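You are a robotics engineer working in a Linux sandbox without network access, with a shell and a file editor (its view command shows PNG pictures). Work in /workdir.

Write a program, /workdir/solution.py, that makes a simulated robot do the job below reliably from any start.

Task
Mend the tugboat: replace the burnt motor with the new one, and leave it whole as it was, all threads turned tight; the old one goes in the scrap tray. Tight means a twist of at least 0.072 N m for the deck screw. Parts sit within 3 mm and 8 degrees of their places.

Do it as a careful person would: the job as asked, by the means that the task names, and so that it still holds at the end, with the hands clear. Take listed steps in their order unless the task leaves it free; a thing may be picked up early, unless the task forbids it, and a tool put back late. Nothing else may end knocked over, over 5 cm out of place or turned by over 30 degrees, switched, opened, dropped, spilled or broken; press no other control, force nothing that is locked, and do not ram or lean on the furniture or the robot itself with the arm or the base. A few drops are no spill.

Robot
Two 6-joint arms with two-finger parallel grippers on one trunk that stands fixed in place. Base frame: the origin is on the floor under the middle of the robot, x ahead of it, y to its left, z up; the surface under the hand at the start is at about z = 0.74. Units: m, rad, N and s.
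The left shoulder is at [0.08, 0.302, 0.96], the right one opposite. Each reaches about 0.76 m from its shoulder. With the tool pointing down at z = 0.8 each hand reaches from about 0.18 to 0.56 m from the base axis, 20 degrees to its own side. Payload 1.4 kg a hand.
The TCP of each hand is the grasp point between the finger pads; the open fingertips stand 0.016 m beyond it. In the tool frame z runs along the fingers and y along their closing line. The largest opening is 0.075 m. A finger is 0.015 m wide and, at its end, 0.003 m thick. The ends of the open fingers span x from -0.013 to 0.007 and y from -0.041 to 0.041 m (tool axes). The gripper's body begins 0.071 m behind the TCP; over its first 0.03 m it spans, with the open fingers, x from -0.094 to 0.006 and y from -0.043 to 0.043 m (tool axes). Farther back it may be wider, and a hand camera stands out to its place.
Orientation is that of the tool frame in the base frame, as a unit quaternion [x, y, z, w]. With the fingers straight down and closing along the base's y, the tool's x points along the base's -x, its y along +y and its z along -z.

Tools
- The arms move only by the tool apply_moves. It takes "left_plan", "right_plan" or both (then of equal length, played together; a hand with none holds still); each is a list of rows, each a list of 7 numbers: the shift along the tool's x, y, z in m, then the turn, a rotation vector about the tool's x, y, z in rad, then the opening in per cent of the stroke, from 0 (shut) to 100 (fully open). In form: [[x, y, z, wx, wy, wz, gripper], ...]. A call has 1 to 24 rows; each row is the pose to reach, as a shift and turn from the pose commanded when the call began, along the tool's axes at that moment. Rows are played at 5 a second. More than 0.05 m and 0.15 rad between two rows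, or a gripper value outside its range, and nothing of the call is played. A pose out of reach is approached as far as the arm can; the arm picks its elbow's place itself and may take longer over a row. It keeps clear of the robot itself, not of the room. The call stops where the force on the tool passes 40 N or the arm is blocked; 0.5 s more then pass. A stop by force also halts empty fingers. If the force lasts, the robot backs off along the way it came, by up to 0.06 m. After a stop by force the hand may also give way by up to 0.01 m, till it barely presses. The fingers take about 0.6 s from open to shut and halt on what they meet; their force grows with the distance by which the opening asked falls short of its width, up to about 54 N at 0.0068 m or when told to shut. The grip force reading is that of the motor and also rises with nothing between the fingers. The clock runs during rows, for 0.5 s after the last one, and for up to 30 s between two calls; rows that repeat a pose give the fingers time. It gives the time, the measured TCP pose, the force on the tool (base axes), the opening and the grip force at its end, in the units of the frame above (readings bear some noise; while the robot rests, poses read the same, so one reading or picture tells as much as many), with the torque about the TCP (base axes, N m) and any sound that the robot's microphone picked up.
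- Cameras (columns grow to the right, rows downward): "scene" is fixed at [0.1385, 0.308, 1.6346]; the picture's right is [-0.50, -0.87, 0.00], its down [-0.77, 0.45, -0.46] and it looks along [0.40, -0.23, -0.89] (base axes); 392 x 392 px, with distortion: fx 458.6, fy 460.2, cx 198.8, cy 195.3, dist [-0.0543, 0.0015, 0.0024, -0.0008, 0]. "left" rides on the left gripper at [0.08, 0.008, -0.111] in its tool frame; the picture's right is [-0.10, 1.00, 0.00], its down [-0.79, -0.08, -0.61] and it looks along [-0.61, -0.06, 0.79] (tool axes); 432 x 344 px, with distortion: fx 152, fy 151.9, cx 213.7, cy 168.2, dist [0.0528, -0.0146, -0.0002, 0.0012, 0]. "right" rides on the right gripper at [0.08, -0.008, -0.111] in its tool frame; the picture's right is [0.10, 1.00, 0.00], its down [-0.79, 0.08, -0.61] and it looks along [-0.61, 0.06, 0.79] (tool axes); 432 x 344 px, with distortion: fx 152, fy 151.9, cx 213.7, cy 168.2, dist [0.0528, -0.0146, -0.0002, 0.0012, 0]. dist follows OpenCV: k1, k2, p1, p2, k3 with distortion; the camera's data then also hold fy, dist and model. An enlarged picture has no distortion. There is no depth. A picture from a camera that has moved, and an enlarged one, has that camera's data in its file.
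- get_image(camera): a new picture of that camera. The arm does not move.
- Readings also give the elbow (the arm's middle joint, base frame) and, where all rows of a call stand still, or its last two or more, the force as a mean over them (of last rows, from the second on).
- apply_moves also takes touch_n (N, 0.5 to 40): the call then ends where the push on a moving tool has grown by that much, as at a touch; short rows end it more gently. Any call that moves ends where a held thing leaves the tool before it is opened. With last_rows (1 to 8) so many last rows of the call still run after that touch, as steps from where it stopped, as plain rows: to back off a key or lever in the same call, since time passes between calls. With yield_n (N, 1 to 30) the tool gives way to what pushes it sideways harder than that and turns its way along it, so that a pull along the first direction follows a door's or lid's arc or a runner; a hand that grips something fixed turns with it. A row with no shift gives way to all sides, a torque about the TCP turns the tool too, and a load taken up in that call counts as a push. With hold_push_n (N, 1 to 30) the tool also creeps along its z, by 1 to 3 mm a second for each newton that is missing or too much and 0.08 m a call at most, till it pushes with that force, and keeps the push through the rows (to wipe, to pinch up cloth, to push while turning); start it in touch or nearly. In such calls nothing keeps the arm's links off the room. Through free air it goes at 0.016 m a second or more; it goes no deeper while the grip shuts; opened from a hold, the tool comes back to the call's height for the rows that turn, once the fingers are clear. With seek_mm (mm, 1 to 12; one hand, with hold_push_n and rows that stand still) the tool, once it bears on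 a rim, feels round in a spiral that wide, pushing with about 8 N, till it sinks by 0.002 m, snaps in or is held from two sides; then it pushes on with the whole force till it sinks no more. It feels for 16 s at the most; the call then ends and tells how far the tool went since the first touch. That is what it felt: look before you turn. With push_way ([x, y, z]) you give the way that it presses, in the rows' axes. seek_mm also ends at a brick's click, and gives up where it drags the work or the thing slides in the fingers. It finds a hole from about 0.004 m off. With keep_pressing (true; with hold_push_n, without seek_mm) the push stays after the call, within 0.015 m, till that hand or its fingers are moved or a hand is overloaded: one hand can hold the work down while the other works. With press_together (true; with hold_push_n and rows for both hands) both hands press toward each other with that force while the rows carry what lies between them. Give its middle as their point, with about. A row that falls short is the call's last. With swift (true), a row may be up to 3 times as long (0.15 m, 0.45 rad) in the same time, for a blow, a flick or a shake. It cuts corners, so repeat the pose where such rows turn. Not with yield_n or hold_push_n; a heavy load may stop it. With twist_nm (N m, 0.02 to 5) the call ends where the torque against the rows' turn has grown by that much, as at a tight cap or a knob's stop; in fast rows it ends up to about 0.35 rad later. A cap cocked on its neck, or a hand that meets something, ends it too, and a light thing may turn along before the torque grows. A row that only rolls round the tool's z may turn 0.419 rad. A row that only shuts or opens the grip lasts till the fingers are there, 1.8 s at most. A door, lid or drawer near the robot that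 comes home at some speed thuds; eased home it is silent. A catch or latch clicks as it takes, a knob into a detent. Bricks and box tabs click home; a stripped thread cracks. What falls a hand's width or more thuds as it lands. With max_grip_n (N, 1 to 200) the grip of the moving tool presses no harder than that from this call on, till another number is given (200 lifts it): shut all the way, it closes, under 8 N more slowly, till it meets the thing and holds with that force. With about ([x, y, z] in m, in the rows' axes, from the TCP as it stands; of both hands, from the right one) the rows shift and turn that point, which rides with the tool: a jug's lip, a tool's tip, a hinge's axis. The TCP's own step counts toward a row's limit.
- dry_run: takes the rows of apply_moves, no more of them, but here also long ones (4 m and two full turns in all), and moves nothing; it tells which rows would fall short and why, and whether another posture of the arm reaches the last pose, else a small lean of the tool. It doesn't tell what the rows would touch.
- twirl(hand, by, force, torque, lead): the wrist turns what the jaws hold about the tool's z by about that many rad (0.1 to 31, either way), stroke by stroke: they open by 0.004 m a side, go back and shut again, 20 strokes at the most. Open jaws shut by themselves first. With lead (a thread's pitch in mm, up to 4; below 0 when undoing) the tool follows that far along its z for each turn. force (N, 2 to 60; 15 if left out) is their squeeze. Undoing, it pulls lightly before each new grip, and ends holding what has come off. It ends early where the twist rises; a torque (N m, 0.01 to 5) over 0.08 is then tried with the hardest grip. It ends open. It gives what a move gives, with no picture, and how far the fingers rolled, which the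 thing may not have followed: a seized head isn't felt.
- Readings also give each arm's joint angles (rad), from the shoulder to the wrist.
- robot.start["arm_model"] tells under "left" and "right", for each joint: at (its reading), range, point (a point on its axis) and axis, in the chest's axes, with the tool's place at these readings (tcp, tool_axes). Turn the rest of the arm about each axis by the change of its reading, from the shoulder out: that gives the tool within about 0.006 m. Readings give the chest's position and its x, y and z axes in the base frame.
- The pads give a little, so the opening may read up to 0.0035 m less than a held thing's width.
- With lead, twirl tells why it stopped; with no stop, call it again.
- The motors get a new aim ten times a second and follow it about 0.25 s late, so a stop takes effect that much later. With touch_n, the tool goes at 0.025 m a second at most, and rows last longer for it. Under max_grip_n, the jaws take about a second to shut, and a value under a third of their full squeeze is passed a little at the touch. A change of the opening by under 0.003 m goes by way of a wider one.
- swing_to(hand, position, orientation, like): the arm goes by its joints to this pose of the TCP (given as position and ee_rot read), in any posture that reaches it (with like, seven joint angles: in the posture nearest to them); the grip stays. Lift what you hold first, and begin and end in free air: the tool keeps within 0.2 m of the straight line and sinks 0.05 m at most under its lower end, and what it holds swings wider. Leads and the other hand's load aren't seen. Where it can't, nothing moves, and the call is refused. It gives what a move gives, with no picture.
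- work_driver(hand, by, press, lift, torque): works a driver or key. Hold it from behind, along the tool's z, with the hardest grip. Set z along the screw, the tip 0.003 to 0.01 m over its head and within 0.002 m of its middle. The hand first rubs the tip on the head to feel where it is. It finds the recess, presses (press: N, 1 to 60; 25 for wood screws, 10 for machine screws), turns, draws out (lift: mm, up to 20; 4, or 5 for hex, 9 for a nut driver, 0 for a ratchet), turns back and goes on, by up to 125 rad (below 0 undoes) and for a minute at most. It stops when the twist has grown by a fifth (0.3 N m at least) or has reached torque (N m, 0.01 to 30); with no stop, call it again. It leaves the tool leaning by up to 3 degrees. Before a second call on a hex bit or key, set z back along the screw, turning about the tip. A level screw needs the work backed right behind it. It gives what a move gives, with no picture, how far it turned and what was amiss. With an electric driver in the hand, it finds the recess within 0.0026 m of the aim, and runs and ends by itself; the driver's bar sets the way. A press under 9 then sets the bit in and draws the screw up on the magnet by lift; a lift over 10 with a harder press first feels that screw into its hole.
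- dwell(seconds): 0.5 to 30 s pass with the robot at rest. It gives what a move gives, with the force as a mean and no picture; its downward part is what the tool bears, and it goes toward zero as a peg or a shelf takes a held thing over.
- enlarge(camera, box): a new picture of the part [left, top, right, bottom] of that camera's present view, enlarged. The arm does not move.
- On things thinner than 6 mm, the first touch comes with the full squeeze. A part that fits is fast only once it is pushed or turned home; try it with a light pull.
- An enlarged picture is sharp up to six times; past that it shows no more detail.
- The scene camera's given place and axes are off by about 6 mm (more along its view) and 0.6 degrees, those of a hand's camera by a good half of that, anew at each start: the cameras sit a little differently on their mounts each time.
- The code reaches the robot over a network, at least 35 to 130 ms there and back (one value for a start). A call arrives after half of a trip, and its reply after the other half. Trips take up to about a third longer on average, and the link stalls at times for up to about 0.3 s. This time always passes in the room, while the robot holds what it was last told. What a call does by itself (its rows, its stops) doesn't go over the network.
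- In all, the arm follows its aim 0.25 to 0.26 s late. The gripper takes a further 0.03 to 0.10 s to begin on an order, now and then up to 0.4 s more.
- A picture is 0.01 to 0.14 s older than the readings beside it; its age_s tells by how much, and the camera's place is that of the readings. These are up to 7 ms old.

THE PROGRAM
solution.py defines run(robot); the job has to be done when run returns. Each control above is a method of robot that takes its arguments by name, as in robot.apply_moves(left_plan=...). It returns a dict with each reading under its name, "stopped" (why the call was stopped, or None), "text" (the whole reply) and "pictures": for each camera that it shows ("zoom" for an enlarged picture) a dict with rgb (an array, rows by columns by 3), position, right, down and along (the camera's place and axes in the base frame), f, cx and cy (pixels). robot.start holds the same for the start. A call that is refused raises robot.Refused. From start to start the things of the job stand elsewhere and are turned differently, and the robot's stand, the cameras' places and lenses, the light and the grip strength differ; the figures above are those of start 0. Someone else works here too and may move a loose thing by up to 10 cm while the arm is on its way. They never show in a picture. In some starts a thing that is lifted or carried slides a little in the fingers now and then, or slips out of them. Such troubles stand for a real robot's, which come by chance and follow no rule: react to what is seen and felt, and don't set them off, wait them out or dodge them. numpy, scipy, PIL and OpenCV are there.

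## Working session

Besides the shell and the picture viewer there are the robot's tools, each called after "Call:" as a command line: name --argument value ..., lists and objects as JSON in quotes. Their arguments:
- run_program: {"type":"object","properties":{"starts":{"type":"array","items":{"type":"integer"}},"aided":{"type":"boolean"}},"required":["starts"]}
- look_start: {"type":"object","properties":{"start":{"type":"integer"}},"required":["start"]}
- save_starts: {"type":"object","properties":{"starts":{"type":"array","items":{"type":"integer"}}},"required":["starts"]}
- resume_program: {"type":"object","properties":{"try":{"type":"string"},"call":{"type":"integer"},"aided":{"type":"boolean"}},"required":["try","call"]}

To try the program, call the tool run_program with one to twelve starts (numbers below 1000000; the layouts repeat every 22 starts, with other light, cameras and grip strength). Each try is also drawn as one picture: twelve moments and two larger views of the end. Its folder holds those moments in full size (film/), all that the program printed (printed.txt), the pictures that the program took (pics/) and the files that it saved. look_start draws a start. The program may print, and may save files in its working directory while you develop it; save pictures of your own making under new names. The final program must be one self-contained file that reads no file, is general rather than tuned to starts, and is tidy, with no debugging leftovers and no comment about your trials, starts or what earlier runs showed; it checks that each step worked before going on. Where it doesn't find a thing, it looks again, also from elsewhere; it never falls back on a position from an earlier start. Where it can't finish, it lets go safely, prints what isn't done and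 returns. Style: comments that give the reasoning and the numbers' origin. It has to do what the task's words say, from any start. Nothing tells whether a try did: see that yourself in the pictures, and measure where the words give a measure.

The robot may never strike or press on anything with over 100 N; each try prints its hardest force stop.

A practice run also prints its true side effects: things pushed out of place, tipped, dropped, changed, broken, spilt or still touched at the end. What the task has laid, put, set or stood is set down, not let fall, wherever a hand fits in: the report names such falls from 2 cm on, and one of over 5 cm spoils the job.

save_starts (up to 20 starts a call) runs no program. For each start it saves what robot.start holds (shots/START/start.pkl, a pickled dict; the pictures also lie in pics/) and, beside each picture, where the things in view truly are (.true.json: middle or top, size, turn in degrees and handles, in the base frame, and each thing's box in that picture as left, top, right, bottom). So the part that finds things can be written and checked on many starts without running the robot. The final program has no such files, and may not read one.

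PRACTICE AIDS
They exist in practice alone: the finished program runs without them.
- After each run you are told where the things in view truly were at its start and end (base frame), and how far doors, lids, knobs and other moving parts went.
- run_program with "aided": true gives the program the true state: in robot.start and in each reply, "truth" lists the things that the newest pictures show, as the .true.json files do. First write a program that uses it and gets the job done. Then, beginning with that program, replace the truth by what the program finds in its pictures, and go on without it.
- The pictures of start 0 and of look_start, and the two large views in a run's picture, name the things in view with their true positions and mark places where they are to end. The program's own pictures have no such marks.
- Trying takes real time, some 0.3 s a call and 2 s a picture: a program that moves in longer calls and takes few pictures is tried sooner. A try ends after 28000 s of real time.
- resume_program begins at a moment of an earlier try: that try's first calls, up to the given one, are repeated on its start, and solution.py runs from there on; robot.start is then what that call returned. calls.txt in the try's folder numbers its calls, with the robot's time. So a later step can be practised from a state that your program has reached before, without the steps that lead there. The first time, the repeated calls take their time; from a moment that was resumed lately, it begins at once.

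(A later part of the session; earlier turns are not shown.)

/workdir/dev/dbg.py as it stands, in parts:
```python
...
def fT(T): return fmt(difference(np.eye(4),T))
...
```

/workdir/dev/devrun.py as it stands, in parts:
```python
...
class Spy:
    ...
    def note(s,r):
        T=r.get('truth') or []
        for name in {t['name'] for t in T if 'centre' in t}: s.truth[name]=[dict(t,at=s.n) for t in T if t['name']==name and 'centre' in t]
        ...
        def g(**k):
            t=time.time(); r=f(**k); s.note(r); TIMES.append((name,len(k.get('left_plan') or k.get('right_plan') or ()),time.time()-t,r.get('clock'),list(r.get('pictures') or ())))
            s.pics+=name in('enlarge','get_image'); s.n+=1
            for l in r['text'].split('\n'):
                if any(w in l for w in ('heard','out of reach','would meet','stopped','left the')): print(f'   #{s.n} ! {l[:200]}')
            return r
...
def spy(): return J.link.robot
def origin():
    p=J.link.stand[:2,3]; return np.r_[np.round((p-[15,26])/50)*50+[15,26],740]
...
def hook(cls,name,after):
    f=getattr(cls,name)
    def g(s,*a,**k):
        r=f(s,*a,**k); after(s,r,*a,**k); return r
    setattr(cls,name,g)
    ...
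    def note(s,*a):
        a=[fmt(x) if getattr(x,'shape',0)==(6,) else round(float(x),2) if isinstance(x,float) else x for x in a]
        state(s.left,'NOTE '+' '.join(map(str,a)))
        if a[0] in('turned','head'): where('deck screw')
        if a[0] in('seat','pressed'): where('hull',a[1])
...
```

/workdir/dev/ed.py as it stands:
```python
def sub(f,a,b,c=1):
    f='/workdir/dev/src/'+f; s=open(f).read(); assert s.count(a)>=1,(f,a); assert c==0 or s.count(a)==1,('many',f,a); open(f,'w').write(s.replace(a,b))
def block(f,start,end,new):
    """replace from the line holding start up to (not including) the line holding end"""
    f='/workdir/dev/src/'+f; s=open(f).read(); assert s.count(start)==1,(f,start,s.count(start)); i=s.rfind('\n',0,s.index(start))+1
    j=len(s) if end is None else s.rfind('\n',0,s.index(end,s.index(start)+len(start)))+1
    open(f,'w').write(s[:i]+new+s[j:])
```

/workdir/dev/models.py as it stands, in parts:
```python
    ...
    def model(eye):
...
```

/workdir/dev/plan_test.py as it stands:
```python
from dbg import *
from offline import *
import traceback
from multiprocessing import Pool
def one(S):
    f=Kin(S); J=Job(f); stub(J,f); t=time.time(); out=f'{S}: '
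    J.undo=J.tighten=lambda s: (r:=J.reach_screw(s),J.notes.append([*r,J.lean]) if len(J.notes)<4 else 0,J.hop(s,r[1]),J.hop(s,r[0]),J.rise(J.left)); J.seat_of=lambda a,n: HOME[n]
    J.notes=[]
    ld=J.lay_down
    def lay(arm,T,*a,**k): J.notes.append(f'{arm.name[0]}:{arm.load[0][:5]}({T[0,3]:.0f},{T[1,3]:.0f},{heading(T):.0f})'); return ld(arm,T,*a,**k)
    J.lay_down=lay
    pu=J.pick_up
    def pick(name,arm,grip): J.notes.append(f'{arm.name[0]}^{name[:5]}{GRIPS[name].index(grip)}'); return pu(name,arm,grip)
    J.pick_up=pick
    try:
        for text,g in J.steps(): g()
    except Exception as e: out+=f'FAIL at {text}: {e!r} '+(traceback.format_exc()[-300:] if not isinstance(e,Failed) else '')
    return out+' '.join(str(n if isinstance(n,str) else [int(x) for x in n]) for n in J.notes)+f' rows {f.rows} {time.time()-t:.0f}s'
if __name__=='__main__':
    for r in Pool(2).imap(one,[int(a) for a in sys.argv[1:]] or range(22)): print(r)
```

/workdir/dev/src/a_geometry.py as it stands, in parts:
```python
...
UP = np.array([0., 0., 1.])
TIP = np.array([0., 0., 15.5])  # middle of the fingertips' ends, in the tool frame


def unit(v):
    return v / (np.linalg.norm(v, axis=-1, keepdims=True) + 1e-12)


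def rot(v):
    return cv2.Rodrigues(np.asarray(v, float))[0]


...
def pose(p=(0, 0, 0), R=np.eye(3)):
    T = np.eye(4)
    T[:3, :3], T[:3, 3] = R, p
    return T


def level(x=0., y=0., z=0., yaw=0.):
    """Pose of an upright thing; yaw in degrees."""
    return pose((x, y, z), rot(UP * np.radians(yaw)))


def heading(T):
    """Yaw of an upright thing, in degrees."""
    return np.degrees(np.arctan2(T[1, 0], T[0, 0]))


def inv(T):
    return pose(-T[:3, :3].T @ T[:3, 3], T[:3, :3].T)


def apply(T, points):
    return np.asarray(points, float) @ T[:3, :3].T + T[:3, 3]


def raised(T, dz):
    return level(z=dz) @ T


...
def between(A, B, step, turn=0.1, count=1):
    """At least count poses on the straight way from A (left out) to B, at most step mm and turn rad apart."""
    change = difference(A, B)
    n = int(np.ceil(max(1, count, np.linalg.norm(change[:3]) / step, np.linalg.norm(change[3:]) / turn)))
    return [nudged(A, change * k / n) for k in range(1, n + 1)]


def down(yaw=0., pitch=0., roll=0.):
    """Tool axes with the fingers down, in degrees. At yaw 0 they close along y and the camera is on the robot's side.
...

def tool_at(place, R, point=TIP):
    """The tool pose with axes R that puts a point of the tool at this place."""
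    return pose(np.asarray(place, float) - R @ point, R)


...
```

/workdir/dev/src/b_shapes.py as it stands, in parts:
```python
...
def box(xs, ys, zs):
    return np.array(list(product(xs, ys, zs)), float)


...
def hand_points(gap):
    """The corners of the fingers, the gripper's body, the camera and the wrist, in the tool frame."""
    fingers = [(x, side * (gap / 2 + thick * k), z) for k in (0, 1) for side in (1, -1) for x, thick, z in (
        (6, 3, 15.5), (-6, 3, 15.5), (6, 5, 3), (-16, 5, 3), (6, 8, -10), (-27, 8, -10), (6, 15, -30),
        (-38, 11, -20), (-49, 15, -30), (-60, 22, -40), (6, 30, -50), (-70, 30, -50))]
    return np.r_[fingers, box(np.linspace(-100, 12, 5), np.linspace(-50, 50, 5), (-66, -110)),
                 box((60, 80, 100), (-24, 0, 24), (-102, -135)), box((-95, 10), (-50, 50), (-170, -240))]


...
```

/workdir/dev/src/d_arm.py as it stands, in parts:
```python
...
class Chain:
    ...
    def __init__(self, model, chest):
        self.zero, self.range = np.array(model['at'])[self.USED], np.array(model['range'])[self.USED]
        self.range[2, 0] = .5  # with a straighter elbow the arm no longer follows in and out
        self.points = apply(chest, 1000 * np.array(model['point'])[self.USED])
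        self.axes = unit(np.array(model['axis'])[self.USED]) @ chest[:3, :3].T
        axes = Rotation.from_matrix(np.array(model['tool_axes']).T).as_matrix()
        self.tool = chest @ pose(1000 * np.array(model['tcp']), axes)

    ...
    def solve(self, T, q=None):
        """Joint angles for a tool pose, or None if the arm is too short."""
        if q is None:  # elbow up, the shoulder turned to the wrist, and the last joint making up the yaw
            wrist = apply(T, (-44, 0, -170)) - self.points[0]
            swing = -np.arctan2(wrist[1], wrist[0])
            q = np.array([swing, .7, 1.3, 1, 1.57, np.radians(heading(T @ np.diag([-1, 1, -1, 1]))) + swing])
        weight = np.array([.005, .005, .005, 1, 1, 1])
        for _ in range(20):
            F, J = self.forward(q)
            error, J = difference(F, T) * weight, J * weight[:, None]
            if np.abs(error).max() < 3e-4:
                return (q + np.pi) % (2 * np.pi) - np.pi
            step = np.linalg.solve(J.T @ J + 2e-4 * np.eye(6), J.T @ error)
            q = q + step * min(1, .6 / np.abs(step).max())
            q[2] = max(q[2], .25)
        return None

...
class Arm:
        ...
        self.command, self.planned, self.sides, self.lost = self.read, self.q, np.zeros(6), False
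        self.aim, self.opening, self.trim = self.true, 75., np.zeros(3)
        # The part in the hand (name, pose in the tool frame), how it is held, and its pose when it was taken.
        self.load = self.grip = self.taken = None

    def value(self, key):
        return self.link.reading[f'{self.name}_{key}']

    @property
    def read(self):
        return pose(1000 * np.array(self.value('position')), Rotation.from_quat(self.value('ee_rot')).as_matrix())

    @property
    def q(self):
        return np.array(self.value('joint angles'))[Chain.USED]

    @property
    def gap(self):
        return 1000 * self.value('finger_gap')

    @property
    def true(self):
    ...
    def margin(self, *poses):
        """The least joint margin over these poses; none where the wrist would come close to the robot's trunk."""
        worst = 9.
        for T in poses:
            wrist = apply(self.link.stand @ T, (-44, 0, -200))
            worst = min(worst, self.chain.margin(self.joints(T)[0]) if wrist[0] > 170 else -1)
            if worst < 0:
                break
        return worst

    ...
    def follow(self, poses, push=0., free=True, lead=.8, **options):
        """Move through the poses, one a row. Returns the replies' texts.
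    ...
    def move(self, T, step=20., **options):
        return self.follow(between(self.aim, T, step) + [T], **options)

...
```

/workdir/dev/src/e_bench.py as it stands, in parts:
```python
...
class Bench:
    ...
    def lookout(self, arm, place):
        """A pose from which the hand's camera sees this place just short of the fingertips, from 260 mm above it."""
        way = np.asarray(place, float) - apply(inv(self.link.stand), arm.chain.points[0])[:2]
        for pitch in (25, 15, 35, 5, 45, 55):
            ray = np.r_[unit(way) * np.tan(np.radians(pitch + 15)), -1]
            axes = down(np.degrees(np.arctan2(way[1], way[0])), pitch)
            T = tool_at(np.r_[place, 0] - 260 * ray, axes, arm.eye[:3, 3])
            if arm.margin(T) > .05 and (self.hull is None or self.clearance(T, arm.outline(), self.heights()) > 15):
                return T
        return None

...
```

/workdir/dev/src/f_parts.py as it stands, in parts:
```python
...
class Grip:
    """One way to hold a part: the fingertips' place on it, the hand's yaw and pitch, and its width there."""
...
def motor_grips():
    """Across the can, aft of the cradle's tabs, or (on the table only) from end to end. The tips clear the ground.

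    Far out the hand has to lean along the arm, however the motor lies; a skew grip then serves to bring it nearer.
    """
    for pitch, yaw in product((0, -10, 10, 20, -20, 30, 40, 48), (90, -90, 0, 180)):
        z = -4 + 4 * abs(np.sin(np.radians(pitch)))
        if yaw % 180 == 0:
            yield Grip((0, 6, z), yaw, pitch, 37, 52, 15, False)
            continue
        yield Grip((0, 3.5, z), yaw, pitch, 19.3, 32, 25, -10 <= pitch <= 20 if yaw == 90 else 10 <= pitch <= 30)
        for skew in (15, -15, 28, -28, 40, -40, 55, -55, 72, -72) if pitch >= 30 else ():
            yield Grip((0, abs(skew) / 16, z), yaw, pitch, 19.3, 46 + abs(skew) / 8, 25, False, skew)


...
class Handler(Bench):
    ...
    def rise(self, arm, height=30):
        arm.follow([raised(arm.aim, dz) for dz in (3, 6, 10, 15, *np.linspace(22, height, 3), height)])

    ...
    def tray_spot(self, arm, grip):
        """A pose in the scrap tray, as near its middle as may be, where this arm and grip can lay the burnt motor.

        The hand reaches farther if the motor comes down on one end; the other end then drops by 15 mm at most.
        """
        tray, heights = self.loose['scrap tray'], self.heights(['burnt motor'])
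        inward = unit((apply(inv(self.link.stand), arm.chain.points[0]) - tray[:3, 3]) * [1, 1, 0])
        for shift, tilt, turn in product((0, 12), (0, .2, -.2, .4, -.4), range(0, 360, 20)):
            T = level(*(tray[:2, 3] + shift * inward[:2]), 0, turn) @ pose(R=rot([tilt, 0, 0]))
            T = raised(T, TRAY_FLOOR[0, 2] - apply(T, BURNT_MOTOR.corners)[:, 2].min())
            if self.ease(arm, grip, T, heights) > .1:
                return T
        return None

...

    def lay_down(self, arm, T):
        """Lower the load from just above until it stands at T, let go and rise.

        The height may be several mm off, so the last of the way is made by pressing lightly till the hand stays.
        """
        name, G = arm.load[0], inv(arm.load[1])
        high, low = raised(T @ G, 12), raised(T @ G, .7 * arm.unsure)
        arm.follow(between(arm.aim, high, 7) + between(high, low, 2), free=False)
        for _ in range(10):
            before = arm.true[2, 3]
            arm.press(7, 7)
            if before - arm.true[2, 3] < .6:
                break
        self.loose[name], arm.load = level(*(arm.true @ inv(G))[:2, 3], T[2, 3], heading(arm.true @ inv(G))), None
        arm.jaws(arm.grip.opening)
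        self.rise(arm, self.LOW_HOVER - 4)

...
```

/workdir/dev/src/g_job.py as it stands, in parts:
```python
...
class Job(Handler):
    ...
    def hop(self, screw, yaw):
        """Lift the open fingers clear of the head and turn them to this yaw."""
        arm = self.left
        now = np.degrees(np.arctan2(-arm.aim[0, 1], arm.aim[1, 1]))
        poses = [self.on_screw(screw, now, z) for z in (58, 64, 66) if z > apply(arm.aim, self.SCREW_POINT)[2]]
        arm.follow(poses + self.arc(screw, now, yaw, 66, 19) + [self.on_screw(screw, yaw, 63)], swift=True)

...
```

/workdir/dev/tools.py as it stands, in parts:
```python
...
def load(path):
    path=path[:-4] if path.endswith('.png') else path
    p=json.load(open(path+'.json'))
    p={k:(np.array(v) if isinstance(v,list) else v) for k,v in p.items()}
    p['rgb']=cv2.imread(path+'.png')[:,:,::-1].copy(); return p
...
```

```bash
cd /workdir/dev; python3 - <<'E'
from ed import *
sub('b_shapes.py','box((60, 80, 100), (-24, 0, 24), (-102, -135))','box((60, 78, 94), (-24, 0, 24), (-108, -135))')
sub('f_parts.py','(0, -10, 10, 20, -20, 30, 40, 48)','(0, -10, 10, 20, -20, 30, 40, 47, 53)')
sub('a_geometry.py','''TIP = np.array([0., 0., 15.5])  # middle of the fingertips' ends, in the tool frame
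''','''TIP = np.array([0., 0., 15.5])  # middle of the fingertips' ends, in the tool frame
WRIST = np.array([-44., 0., -166.])  # where the last two joints' axes meet
''')
sub('a_geometry.py','''def raised(T, dz):''','''def bearing(way):
    return np.degrees(np.arctan2(way[1], way[0]))


def raised(T, dz):''')
sub('a_geometry.py','''    return np.degrees(np.arctan2(T[1, 0], T[0, 0]))''','''    return bearing(T[:2, 0])''')
sub('a_geometry.py','''def tool_at(''','''def hand_yaw(T):
    """The yaw in the sense of down(), whatever the pitch."""
    return bearing((T[1, 1], -T[0, 1]))


def tool_at(''')
sub('g_job.py','''        arm = self.left
        now = np.degrees(np.arctan2(-arm.aim[0, 1], arm.aim[1, 1]))
''','''        arm, now = self.left, hand_yaw(self.left.aim)
''')
sub('e_bench.py','axes = down(np.degrees(np.arctan2(way[1], way[0])), pitch)','axes = down(bearing(way), pitch)')
sub('e_bench.py','''        way = np.asarray(place, float) - apply(inv(self.link.stand), arm.chain.points[0])[:2]
''','''        way = place - arm.shoulder[:2]
''')
block('d_arm.py','if q is None:  # elbow up','weight = np.array','''        if q is None:
            wrist = apply(T, WRIST) - self.points[0]
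            swing, across = -np.radians(bearing(wrist)), unit(np.array([-wrist[1], wrist[0], 0]))
            shoulder = rot(self.axes[0] * (swing - self.zero[0])) @ (self.points[1] - self.points[0])
            fourth = wrist + 74 * unit(across * (across @ T[:3, 2]) - T[:3, 2])  # that joint is 74 mm from the wrist
            if np.linalg.norm(fourth - shoulder) > self.length:
                return None
            # Start with the elbow up, the shoulder turned to the wrist, and the last joint making up the yaw.
            q = np.array([swing, .7, 1.3, 1, 1.57, np.radians(hand_yaw(T)) + swing])
''')
sub('d_arm.py','''        axes = Rotation.from_matrix(np.array(model['tool_axes']).T).as_matrix()
''','''        self.length = np.linalg.norm(np.diff(self.points[1:4], axis=0), axis=1).sum()  # upper arm and forearm
        axes = Rotation.from_matrix(np.array(model['tool_axes']).T).as_matrix()
''')
sub('d_arm.py','''    @property
    def astray(self):''','''    @property
    def shoulder(self):
        return apply(inv(self.link.stand), self.chain.points[0])

    @property
    def astray(self):''')
sub('d_arm.py','''            wrist = apply(self.link.stand @ T, (-44, 0, -200))
''','''            wrist = apply(self.link.stand @ T, WRIST - 34 * UP)
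''')
sub('f_parts.py','''        inward = unit((apply(inv(self.link.stand), arm.chain.points[0]) - tray[:3, 3]) * [1, 1, 0])
        for shift, tilt, turn in product((0, 12), (0, .2, -.2, .4, -.4), range(0, 360, 20)):
            T = level(*(tray[:2, 3] + shift * inward[:2]), 0, turn) @ pose(R=rot([tilt, 0, 0]))
''','''        outward = unit(tray[:2, 3] - arm.shoulder[:2])
        for shift, tilt, turn in product((0, 12), (0, .2, .4), (0, 20, -20, 45, -45, 70, -70)):
            T = level(*(tray[:2, 3] - shift * outward), 0, bearing(outward) + turn - hand_yaw(grip.pose))
            T = T @ pose(R=rot(-tilt * grip.pose[:3, 1]))
''')
block('f_parts.py','def lay_down','self.loose[name], arm.load','''    def lay_down(self, arm, T):
        """Lower the load from just above until it stands at T, let go and rise.

        The height may be several mm off, so the hand goes on until it lags by more than friction accounts for.
        """
        name, G = arm.load[0], inv(arm.load[1])
        arm.follow(between(arm.aim, raised(T @ G, 12), 7) + between(raised(T @ G, 12), T @ G, 2), free=False)
        for _ in range(7):
            if arm.astray[2] < -2.4:
                break
            arm.move(raised(arm.aim, -2), 1, free=False)
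        self.note('laid', name)
''')
E
cat >> devrun.py <<'E'
def truepose(name):
    t=spy().truth.get({'deck':'boat deck','clip':'motor clip'}.get(name,name))
    if not t: return '?'
    t=t[0]; return f"T@{t['at']} {1000*np.array(t['centre'])-origin()} yaw {t['yaw']-90} tilt {t['tilt']}"
_install=install
def install():
    _install()
    def loc(s,r,arm,name,*a): print('   LOC',name,r,fT(s.loose[name]@level(0,4.2*('motor' in name))),truepose(name),'unsure %.1f elbow %.2f'%(arm.unsure,arm.q[2]))
    hook(Job,'locate',loc)
    hook(Job,'find',lambda s,r,name: print('   FOUND',name,fT(s.loose[name]@level(0,4.2*('motor' in name))),truepose(name)))
def gname(g): return f'Grip(yaw {hand_yaw(g.pose)-g.skew:.0f} pitch {np.degrees(np.arcsin(-g.pose[2,0])):.0f} skew {g.skew})'
Grip.__repr__=gname
E
sed -i "s/{name\[:5\]}{GRIPS\[name\].index(grip)}/{name[:5]}[{hand_yaw(grip.pose)-grip.skew:.0f},{np.degrees(np.arcsin(-grip.pose[2,0])):.0f},{grip.skew}]/" plan_test.py
./build.sh; time python3 plan_test.py | sed 's/l:wheel([^)]*) \[[^]]*\] \[[^]]*\] l:deck([^)]*) l:clip([^)]*)//' | cut -c1-300 | head -40
```

```text
0:  l:burnt(65,-204,-128) l^new m[90,20,0] l^clip[90,-0,0] l^deck[-0,5,0] l^wheel[90,-20,0] rows 1647 6s
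1:  l:burnt(-14,148,0) l^burnt[90,10,0] l:burnt(49,-209,-123) l^new m[90,30,-15] l:new m(-14,148,0) l^new m[90,-0,0] l^clip[90,-0,0] l^deck[-0,20,0] l^wheel[90,-20,0] rows 1982 9s
2:  l:burnt(-14,148,0) l^burnt[-90,30,0] l:burnt(66,-210,50) l^new m[90,-0,0] l^clip[90,-0,0] l^deck[-0,20,0] l^wheel[90,-20,0] rows 1893 10s
3:  l:burnt(-14,148,0) l^burnt[-90,20,0] l:burnt(-8,-246,37) r^new m[-0,30,0] r:new m(-94,-60,0) l^new m[-90,10,0] l^clip[90,-20,0] l^deck[-0,30,0] l^wheel[-90,30,0] rows 2074 9s
4:  l:burnt(-190,36,0) l^burnt[-90,10,0] l:burnt(11,-228,49) l^new m[90,-0,0] l^clip[90,-0,0] l^deck[-0,20,0] l^wheel[90,-20,0] rows 1875 9s
5:  l:burnt(0,-208,-126) l^new m[180,40,0] l:new m(-78,-44,90) l^new m[-90,10,0] l^clip[90,-0,0] l^deck[-0,20,0] l^wheel[90,-20,0] rows 1876 7s
6:  l:burnt(-14,148,0) l^burnt[90,20,0] l:burnt(-10,-248,-127) l^new m[90,10,0] l^clip[90,-20,0] l^deck[-0,20,0] l^wheel[90,-30,0] rows 1935 8s
7:  l:burnt(18,148,0) l^burnt[-90,30,0] l:burnt(38,-211,46) l^new m[-90,20,0] l^clip[90,-10,0] l^deck[-0,20,0] l^wheel[-90,40,0] rows 1870 9s
8:  l:burnt(-14,148,0) l^burnt[90,20,0] l:burnt(86,-285,-130) l^new m[90,20,0] l^clip[90,-0,0] l^deck[-0,20,0] l^wheel[90,-20,0] rows 1810 9s
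9:  l:burnt(-14,148,0) l^burnt[90,20,0] l:burnt(158,-249,-126) l^new m[-90,30,0] l^clip[90,-0,0] l^deck[-0,20,0] l^wheel[90,-20,0] rows 1861 9s
10: FAIL at put the new motor in: Failed('neither hand can take the new motor where it lies')  l:burnt(-158,180,0) r^burnt[90,47,0] r:burnt(100,-227,-75) rows 1174 8s
11:  l:burnt(-14,148,0) l^burnt[90,20,0] l:burnt(108,-200,-120) l^new m[-90,30,0] l^clip[90,-0,0] l^deck[-0,20,0] l^wheel[90,-20,0] rows 1849 9s
12:  l:burnt(-94,-60,-30) r^burnt[90,30,0] r:burnt(151,-263,-71) r^new m[-90,47,0] r:new m(-94,-44,90) l^new m[-90,10,0] l^clip[90,-0,0] l^deck[-0,20,0] l^wheel[90,-20,0] rows 2066 11s
13:  l:burnt(-94,-60,0) r^burnt[90,-0,0] r:burnt(63,-318,-44) l^new m[180,40,0] l:new m(-78,-44,90) l^new m[-90,10,0] l^clip[90,-20,0] l^deck[-0,30,0] l^wheel[-90,30,0] rows 2066 11s
14:  l:burnt(-14,148,0) l^burnt[90,20,0] l:burnt(74,-266,-133) l^new m[-90,30,0] l^clip[90,-0,0] l^deck[-0,20,0] l^wheel[90,-20,0] rows 1831 11s
15:  l:burnt(-14,148,0) l^burnt[90,10,0] l:burnt(116,-175,-120) l^new m[90,20,0] l^clip[90,-0,0] l^deck[-0,20,0] l^wheel[90,-20,0] rows 1821 9s
16:  l:burnt(-14,148,0) l^burnt[90,30,0] l:burnt(160,-260,-124) l^new m[90,20,0] l^clip[90,-0,0] l^deck[-0,20,0] l^wheel[90,-20,0] rows 1796 9s
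17:  l:burnt(-14,148,0) l^burnt[90,30,0] l:burnt(54,-282,-132) l^new m[90,40,0] l:new m(-62,180,0) l^new m[90,-0,0] l^clip[90,-0,0] l^deck[-0,20,0] l^wheel[90,-20,0] rows 1973 11s
18:  l:burnt(-14,148,0) l^burnt[-90,20,0] l:burnt(82,-249,55) l^new m[-90,53,-28] l:new m(-94,-60,30) l^new m[-90,10,0] l^clip[90,-0,0] l^deck[-0,20,0] l^wheel[90,-20,0] rows 2033 10s
19:  l:burnt(-14,148,0) l^burnt[90,30,0] l:burnt(126,-295,-128) l^new m[90,53,-55] l:new m(-46,180,0) l^new m[90,-0,0] l^clip[90,-0,0] l^deck[-0,20,0] l^wheel[90,-20,0] rows 1960 11s
20:  l:burnt(-14,148,0) l^burnt[90,20,0] l:burnt(17,-262,-139) l^new m[180,53,0] l:new m(-94,-60,90) l^new m[-90,10,0] l^clip[90,-0,0] l^deck[-0,20,0] l^wheel[90,-30,0] rows 2009 11s
21:  l:burnt(-94,-76,-30) l^burnt[90,20,0] l:burnt(81,-209,-122) l^new m[90,-0,0] l^clip[90,-0,0] l^deck[-0,20,0] l^wheel[90,-20,0] rows 1783 11s
real	1m44.363s
user	3m22.606s
sys	0m1.604s
```

```bash
cd /workdir/dev; wc -l src/*; cat src/a_geometry.py src/b_shapes.py
```

```text
  121 src/a_geometry.py
  181 src/b_shapes.py
  206 src/c_vision.py
  288 src/d_arm.py
  272 src/e_bench.py
  352 src/f_parts.py
  185 src/g_job.py
 1605 total
"""Replace the burnt motor of the toy tugboat.

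The left hand does the work and the right one holds the hull down while snap fits are pulled. The screwdriver stays
where it is: upright it would need the hand some 0.2 m above the boat, where the arm does not reach that far, and the
screw heads stand proud enough for the fingers. The loosened screws stay in their holes and travel with the deck.

Lengths are in mm. Places are given in the stand's frame: origin on the table under the middle of the boat, y towards
the stern, z up. The joint readings are several mm and degrees off, so each hand keeps measuring its true pose by
fitting the edges of the stand and the boat in its own pictures. The parts' sizes were measured in such pictures.
"""
from collections import namedtuple
from itertools import product

import cv2
import numpy as np
from scipy.interpolate import CubicSpline
from scipy.optimize import least_squares
from scipy.spatial import ConvexHull
from scipy.spatial.transform import Rotation


class Failed(Exception):
    """A step could not be done; the text says what is wrong."""


class Slipped(Failed):
    """A part has left the fingers."""


# ---------------------------------------------------------------------------------------------------------- geometry

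UP = np.array([0., 0., 1.])
TIP = np.array([0., 0., 15.5])  # middle of the fingertips' ends, in the tool frame
WRIST = np.array([-44., 0., -166.])  # where the last two joints' axes meet


def unit(v):
    return v / (np.linalg.norm(v, axis=-1, keepdims=True) + 1e-12)


def rot(v):
    return cv2.Rodrigues(np.asarray(v, float))[0]


def rotvec(R):
    return Rotation.from_matrix(R[:3, :3]).as_rotvec()


def pose(p=(0, 0, 0), R=np.eye(3)):
    T = np.eye(4)
    T[:3, :3], T[:3, 3] = R, p
    return T


def level(x=0., y=0., z=0., yaw=0.):
    """Pose of an upright thing; yaw in degrees."""
    return pose((x, y, z), rot(UP * np.radians(yaw)))


def heading(T):
    """Yaw of an upright thing, in degrees."""
    return bearing(T[:2, 0])


def inv(T):
    return pose(-T[:3, :3].T @ T[:3, 3], T[:3, :3].T)


def apply(T, points):
    return np.asarray(points, float) @ T[:3, :3].T + T[:3, 3]


def bearing(way):
    return np.degrees(np.arctan2(way[1], way[0]))


def raised(T, dz):
    return level(z=dz) @ T


def difference(A, B):
    """Shift and turn that take pose A to pose B, in the axes that both are given in."""
    return np.r_[B[:3, 3] - A[:3, 3], rotvec(B[:3, :3] @ A[:3, :3].T)]


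def nudged(T, change):
    return pose(T[:3, 3] + change[:3], rot(change[3:]) @ T[:3, :3])


def between(A, B, step, turn=0.1, count=1):
    """At least count poses on the straight way from A (left out) to B, at most step mm and turn rad apart."""
    change = difference(A, B)
    n = int(np.ceil(max(1, count, np.linalg.norm(change[:3]) / step, np.linalg.norm(change[3:]) / turn)))
    return [nudged(A, change * k / n) for k in range(1, n + 1)]


def down(yaw=0., pitch=0., roll=0.):
    """Tool axes with the fingers down, in degrees. At yaw 0 they close along y and the camera is on the robot's side.

    Pitch leans the hand towards its camera and keeps the pads upright; roll leans it along the closing line.
    """
    yaw, pitch, roll = np.radians([yaw, pitch, roll])
    return rot(UP * yaw) @ np.diag([-1., 1., -1.]) @ rot([0, -pitch, 0]) @ rot([roll, 0, 0])


def hand_yaw(T):
    """The yaw in the sense of down(), whatever the pitch."""
    return bearing((T[1, 1], -T[0, 1]))


def tool_at(place, R, point=TIP):
    """The tool pose with axes R that puts a point of the tool at this place."""
    return pose(np.asarray(place, float) - R @ point, R)


def miss(A, B):
    """How far apart two poses are, in mm and degrees."""
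    change = difference(A, B)
    return np.linalg.norm(change[:3]), np.degrees(np.linalg.norm(change[3:]))


# ------------------------------------------------------------------------------------------------ shapes of the parts
# An edge point is a row of 12 numbers: its place, the direction along the edge, the direction out of the part, and
# weights on red, green and blue whose sum drops from the part to what lies beside it.

WOOD, METAL, WHITE, GREY_ON_RED = (1, -.3, 0), (-.5, -.5, 1), (0, 0, 1), (-1, .5, .5)
BLUE, YELLOW, DARK, GREY_ON_GREEN = (-1, -.3, .8), (.5, .7, -1), (-.4, -.6, -.2), (1.2, -1.3, .7)


def edge(places, along, out, colour):
    return np.hstack([np.broadcast_to(np.asarray(a, float), np.shape(places)) for a in (places, along, out, colour)])


def loop(corners, step):
    """Evenly spaced points round a closed polygon, and the direction of the side that each lies on."""
    sides = np.roll(corners, -1, 0) - corners
    ends = np.cumsum(np.linalg.norm(sides, axis=1))
    n = max(8, int(ends[-1] / step))
    s = (np.arange(n) + .5) / n * ends[-1]
    k = np.searchsorted(ends, s)
    along = unit(sides[k])
    return corners[k] + sides[k] - along * (ends[k] - s)[:, None], along


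def contour(corners, colour, step=3., inward=False):
    """Edge round a level polygon, given anticlockwise."""
    places, along = loop(corners, step)
    return edge(places, along, np.cross(along, UP) * (-1 if inward else 1), colour)


def circle(x, y, z, radius, n=24):
    a = np.arange(n) * 2 * np.pi / n
    return np.c_[x + radius * np.cos(a), y + radius * np.sin(a), np.full(n, z)]


def oblong(half_x, half_y, z):
    return np.array([[half_x, -half_y, z], [half_x, half_y, z], [-half_x, half_y, z], [-half_x, -half_y, z]], float)


def rounded(half_x, half_y, z, radius):
    arcs = circle(0, 0, z, radius, 20) @ rot(UP * np.pi / 20)
    return arcs + np.sign(arcs) * [half_x - radius, half_y - radius, 0]


def box(xs, ys, zs):
    return np.array(list(product(xs, ys, zs)), float)


def post(x, y, radius, bottom, top):
    return np.r_[circle(x, y, bottom, radius), circle(x, y, top, radius)]


def gunwale(z, offset=0.):
    """The boat's outline seen from above: the middle of its 2.4 mm wide rim, moved outward by offset."""
    y = [-88, -84.5, -75.5, -65.5, -55, -48, -40, -30, 0, 30, 55, 65.5, 70.5, 75.5, 80.5, 84.5, 86.5, 88]
    x = [0, 5.1, 11.6, 17.8, 23.5, 26, 27.6, 28.5, 29.1, 29.1, 28.8, 27.9, 26.7, 24, 19.1, 13.6, 9.1, 0]
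    knots = np.c_[x + [-a for a in x[-2::-1]], y + y[-2::-1]]
    s = np.r_[0, np.cumsum(np.linalg.norm(np.diff(knots, axis=0), axis=1))]
    spline = CubicSpline(s, knots, bc_type='periodic')
    s = np.linspace(0, s[-1], 96, endpoint=False)
    return np.c_[spline(s) + offset * unit(spline(s, 1))[:, ::-1] * [1, -1], np.full(len(s), z)]


class Solid:
    """A convex piece of a part. It hides what is behind it; given a colour, its silhouette counts as an edge."""

    def __init__(self, corners, colour=None, step=1.5):
        hull = ConvexHull(corners)
        self.corners, self.planes = corners[hull.vertices], np.unique(hull.equations.round(3), axis=0)
        self.colour, self.step = colour, step

    def crossing(self, points, eye, grow):
        """Where the lines from the points (0) to the eye (1) enter the solid, and whether they meet it at all."""
        slope = (eye - points) @ self.planes[:, :3].T + 1e-9
        s = (grow - points @ self.planes[:, :3].T - self.planes[:, 3]) / slope
        enter = np.where(slope < 0, s, -np.inf).max(1)
        return enter, enter < np.where(slope > 0, s, np.inf).min(1)

    def silhouette(self, eye):
        rays = self.corners - eye
        axes = np.linalg.svd(rays.mean(0)[None])[2]
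        picture = 1000 * rays @ axes[1:].T / (rays @ axes[:1].T)
        places, along = loop(self.corners[cv2.convexHull(picture.astype('f4'), returnPoints=False)[:, 0]], self.step)
        out = unit(np.cross(along, places - eye))
        out *= np.sign(((places - self.corners.mean(0)) * out).sum(1))[:, None]
        return edge(places, along, out, self.colour)


class Shape:
    def __init__(self, edges=(), solids=()):
        self.fixed, self.solids = np.vstack([np.zeros((0, 12)), *edges]), list(solids)
        self.corners = np.vstack([self.fixed[:, :3]] + [s.corners for s in self.solids])

    def edges(self, eye):
        found = [self.fixed]
        for solid in self.solids:
            if solid.colour:
                e = solid.silhouette(eye)
                for other in self.solids:  # where two pieces of one colour overlap, no edge shows
                    if other is not solid and other.colour == solid.colour:
                        e = e[~other.crossing(e[:, :3] + .8 * e[:, 6:9], eye, 0)[1]]
                found.append(e)
        return np.vstack(found)

    def hides(self, points, eye, grow):
        hidden = np.zeros(len(points), bool)
        for solid in self.solids:
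            enter, met = solid.crossing(points, eye, grow)
            hidden |= met & (enter > 0) & (enter < 1)
        return hidden


def motor_shape(new):
    """Origin in the middle of the body, shaft along y: a 20 mm can with flats 15 mm apart, a cap and a coupling.

    The burnt motor is dark all over. The new one's round sides mirror the mat, so only its top and white ends count.
    """
    def along_y(section, *ys):
        return np.vstack([np.c_[section[:, 0], np.full(len(section), y), section[:, 1]] for y in ys])
    section = circle(0, 0, 0, 9.8, 36).clip([-10, -7.5, 0], [10, 7.5, 0])
    top, ends = contour(oblong(6.6, 10.5, 7.5) + (0, 2, 0), GREY_ON_GREEN, 1.5), WHITE if new else None
    return Shape([top[top[:, 1] > -8]] if new else [],
                 [Solid(along_y(section, -12.5, -8.5), ends), Solid(along_y(circle(0, 0, 0, 2.5), 16, 24.5), ends, 1.),
                  Solid(along_y(section, -12.5, 12.5), None if new else (-1, -.6, 0))])


def hand_shape(gap):
    """The fingers, gap apart, and the gripper's body, in the tool frame."""
    def line(a, b, out, n, start, end):
        return edge(a + np.linspace(start, end, n)[:, None] * (b - a), unit(b - a), out, DARK)
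    edges, solids = [], [Solid(box((-94, 8), (-gap / 2 - 32, gap / 2 + 32), (-110, -48)))]
    for side in (1, -1):
        back, front = (np.array(p) * [1, side, 1] + [0, side * gap / 2, 0] for p in (
            [[6, 2.8, 15.5], [6, 7.6, -11.3], [6, 12.8, -24], [6, 30, -50]],
            [[6, 0, 15.5], [-6.4, 0, 15.5], [-26.9, .5, -9], [-70, 0, -50], [6, 0, -50]]))
        edges += [line(back[0], back[1], (0, side, 0), 14, .1, .9), line(back[1], back[2], (0, side, 0), 14, .1, 1),
                  line(front[0], back[0], UP, 4, .3, .6), line(front[0], front[1], (0, -side, 0), 8, .25, .85),
                  line(front[1], front[2], (0, -side, 0), 14, .15, 1)]
        solids.append(Solid(np.r_[back[[0, 1, 3]], front]))
    return Shape(edges, solids)


def hand_points(gap):
    """The corners of the fingers, the gripper's body, the camera and the wrist, in the tool frame."""
    fingers = [(x, side * (gap / 2 + thick * k), z) for k in (0, 1) for side in (1, -1) for x, thick, z in (
        (6, 3, 15.5), (-6, 3, 15.5), (6, 5, 3), (-16, 5, 3), (6, 8, -10), (-27, 8, -10), (6, 15, -30),
        (-38, 11, -20), (-49, 15, -30), (-60, 22, -40), (6, 30, -50), (-70, 30, -50))]
    return np.r_[fingers, box(np.linspace(-100, 12, 5), np.linspace(-50, 50, 5), (-66, -110)),
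                 box((60, 78, 94), (-24, 0, 24), (-108, -135)), box((-95, 10), (-50, 50), (-170, -240))]


SCREWS = {'aft': (9, 70), 'fore': (-5, -35)}
FUNNEL = (0, 22)
STAND = Shape([contour(oblong(42, 116, 8), WOOD, 4)]
              + [contour(circle(x, y, 8.5, 3.4), METAL, 1.7) for x, y in product((-34, 34), (-109, 109))],
              [Solid(box((-42, 42), (-116, 116), (0, 8)))])
HULL_BODY = Solid(np.r_[gunwale(48, 1.2)[::3], gunwale(8)[::3] * [.9, .87, 1]])
CLOSED_HULL = Shape(solids=[HULL_BODY])
OPEN_HULL = Shape([contour(gunwale(48, -1.2), GREY_ON_RED, 4, inward=True)]
                  + [contour(circle(x, y, 48, 5.4), (0, 1, -.5), 2) for x, y in SCREWS.values()],
                  [HULL_BODY, Solid(post(0, -12, 2.5, 48, 63))])
# The other parts have their origins on their undersides; HOME says where these lie in the hull.
DECK = Shape([contour(gunwale(12, 1.2), WHITE, 5), contour(gunwale(12, -1.2), WHITE, 5, inward=True)],
             [Solid(np.r_[gunwale(4, 1.2)[::3], gunwale(7, 1.2)[::3]]), Solid(box((-20, 20), (-50, 50), (0, 4))),
              Solid(post(*FUNNEL, 10, 7, 34)), Solid(post(*FUNNEL, 10, 34, 42), (-1, 0, 0), 2)])
WHEELHOUSE = Shape(solids=[Solid(box((-20, 20), (-27, 27), (31.5, 33)), BLUE, 2.5),
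                           Solid(box((-18, 18), (-25, 25), (0, 31)))])
CLIP = Shape(solids=[Solid(box(xs, (-5, 5), zs), YELLOW)
                     for xs, zs in (((-13.4, 13.4), (15.5, 18)), ((-13.4, -10.6), (0, 16)), ((10.6, 13.4), (0, 16)))])
NEW_MOTOR, BURNT_MOTOR = motor_shape(True), motor_shape(False)
SCREW_CAP = Shape(solids=[Solid(np.r_[circle(0, 0, -1.4, 4.4), circle(0, 0, 0, 3.5)], METAL, 1.)])
# The tray's outer wall mirrors the mat, so only its rim counts.
TRAY = Shape(solids=[Solid(np.r_[rounded(60.5, 50.5, 19, 21), rounded(60.5, 50.5, 22.5, 21),
                                 rounded(58.5, 48.5, 24.5, 19)], (1, -1.7, .7), 4),
                     Solid(np.r_[rounded(56, 46, 19, 17), rounded(52, 43, 0, 15)])])
TRAY_FLOOR = oblong(48, 38, 4)
SHAPES = {'deck': DECK, 'wheelhouse': WHEELHOUSE, 'clip': CLIP, 'new motor': NEW_MOTOR, 'burnt motor': BURNT_MOTOR,
          'scrap tray': TRAY}
HOME = {'deck': level(0, 0, 44), 'wheelhouse': level(0, -22, 51), 'clip': level(0, 30, 24),
        'new motor': level(0, 28.5, 31.5), 'burnt motor': level(0, 28.5, 31.5)}
```

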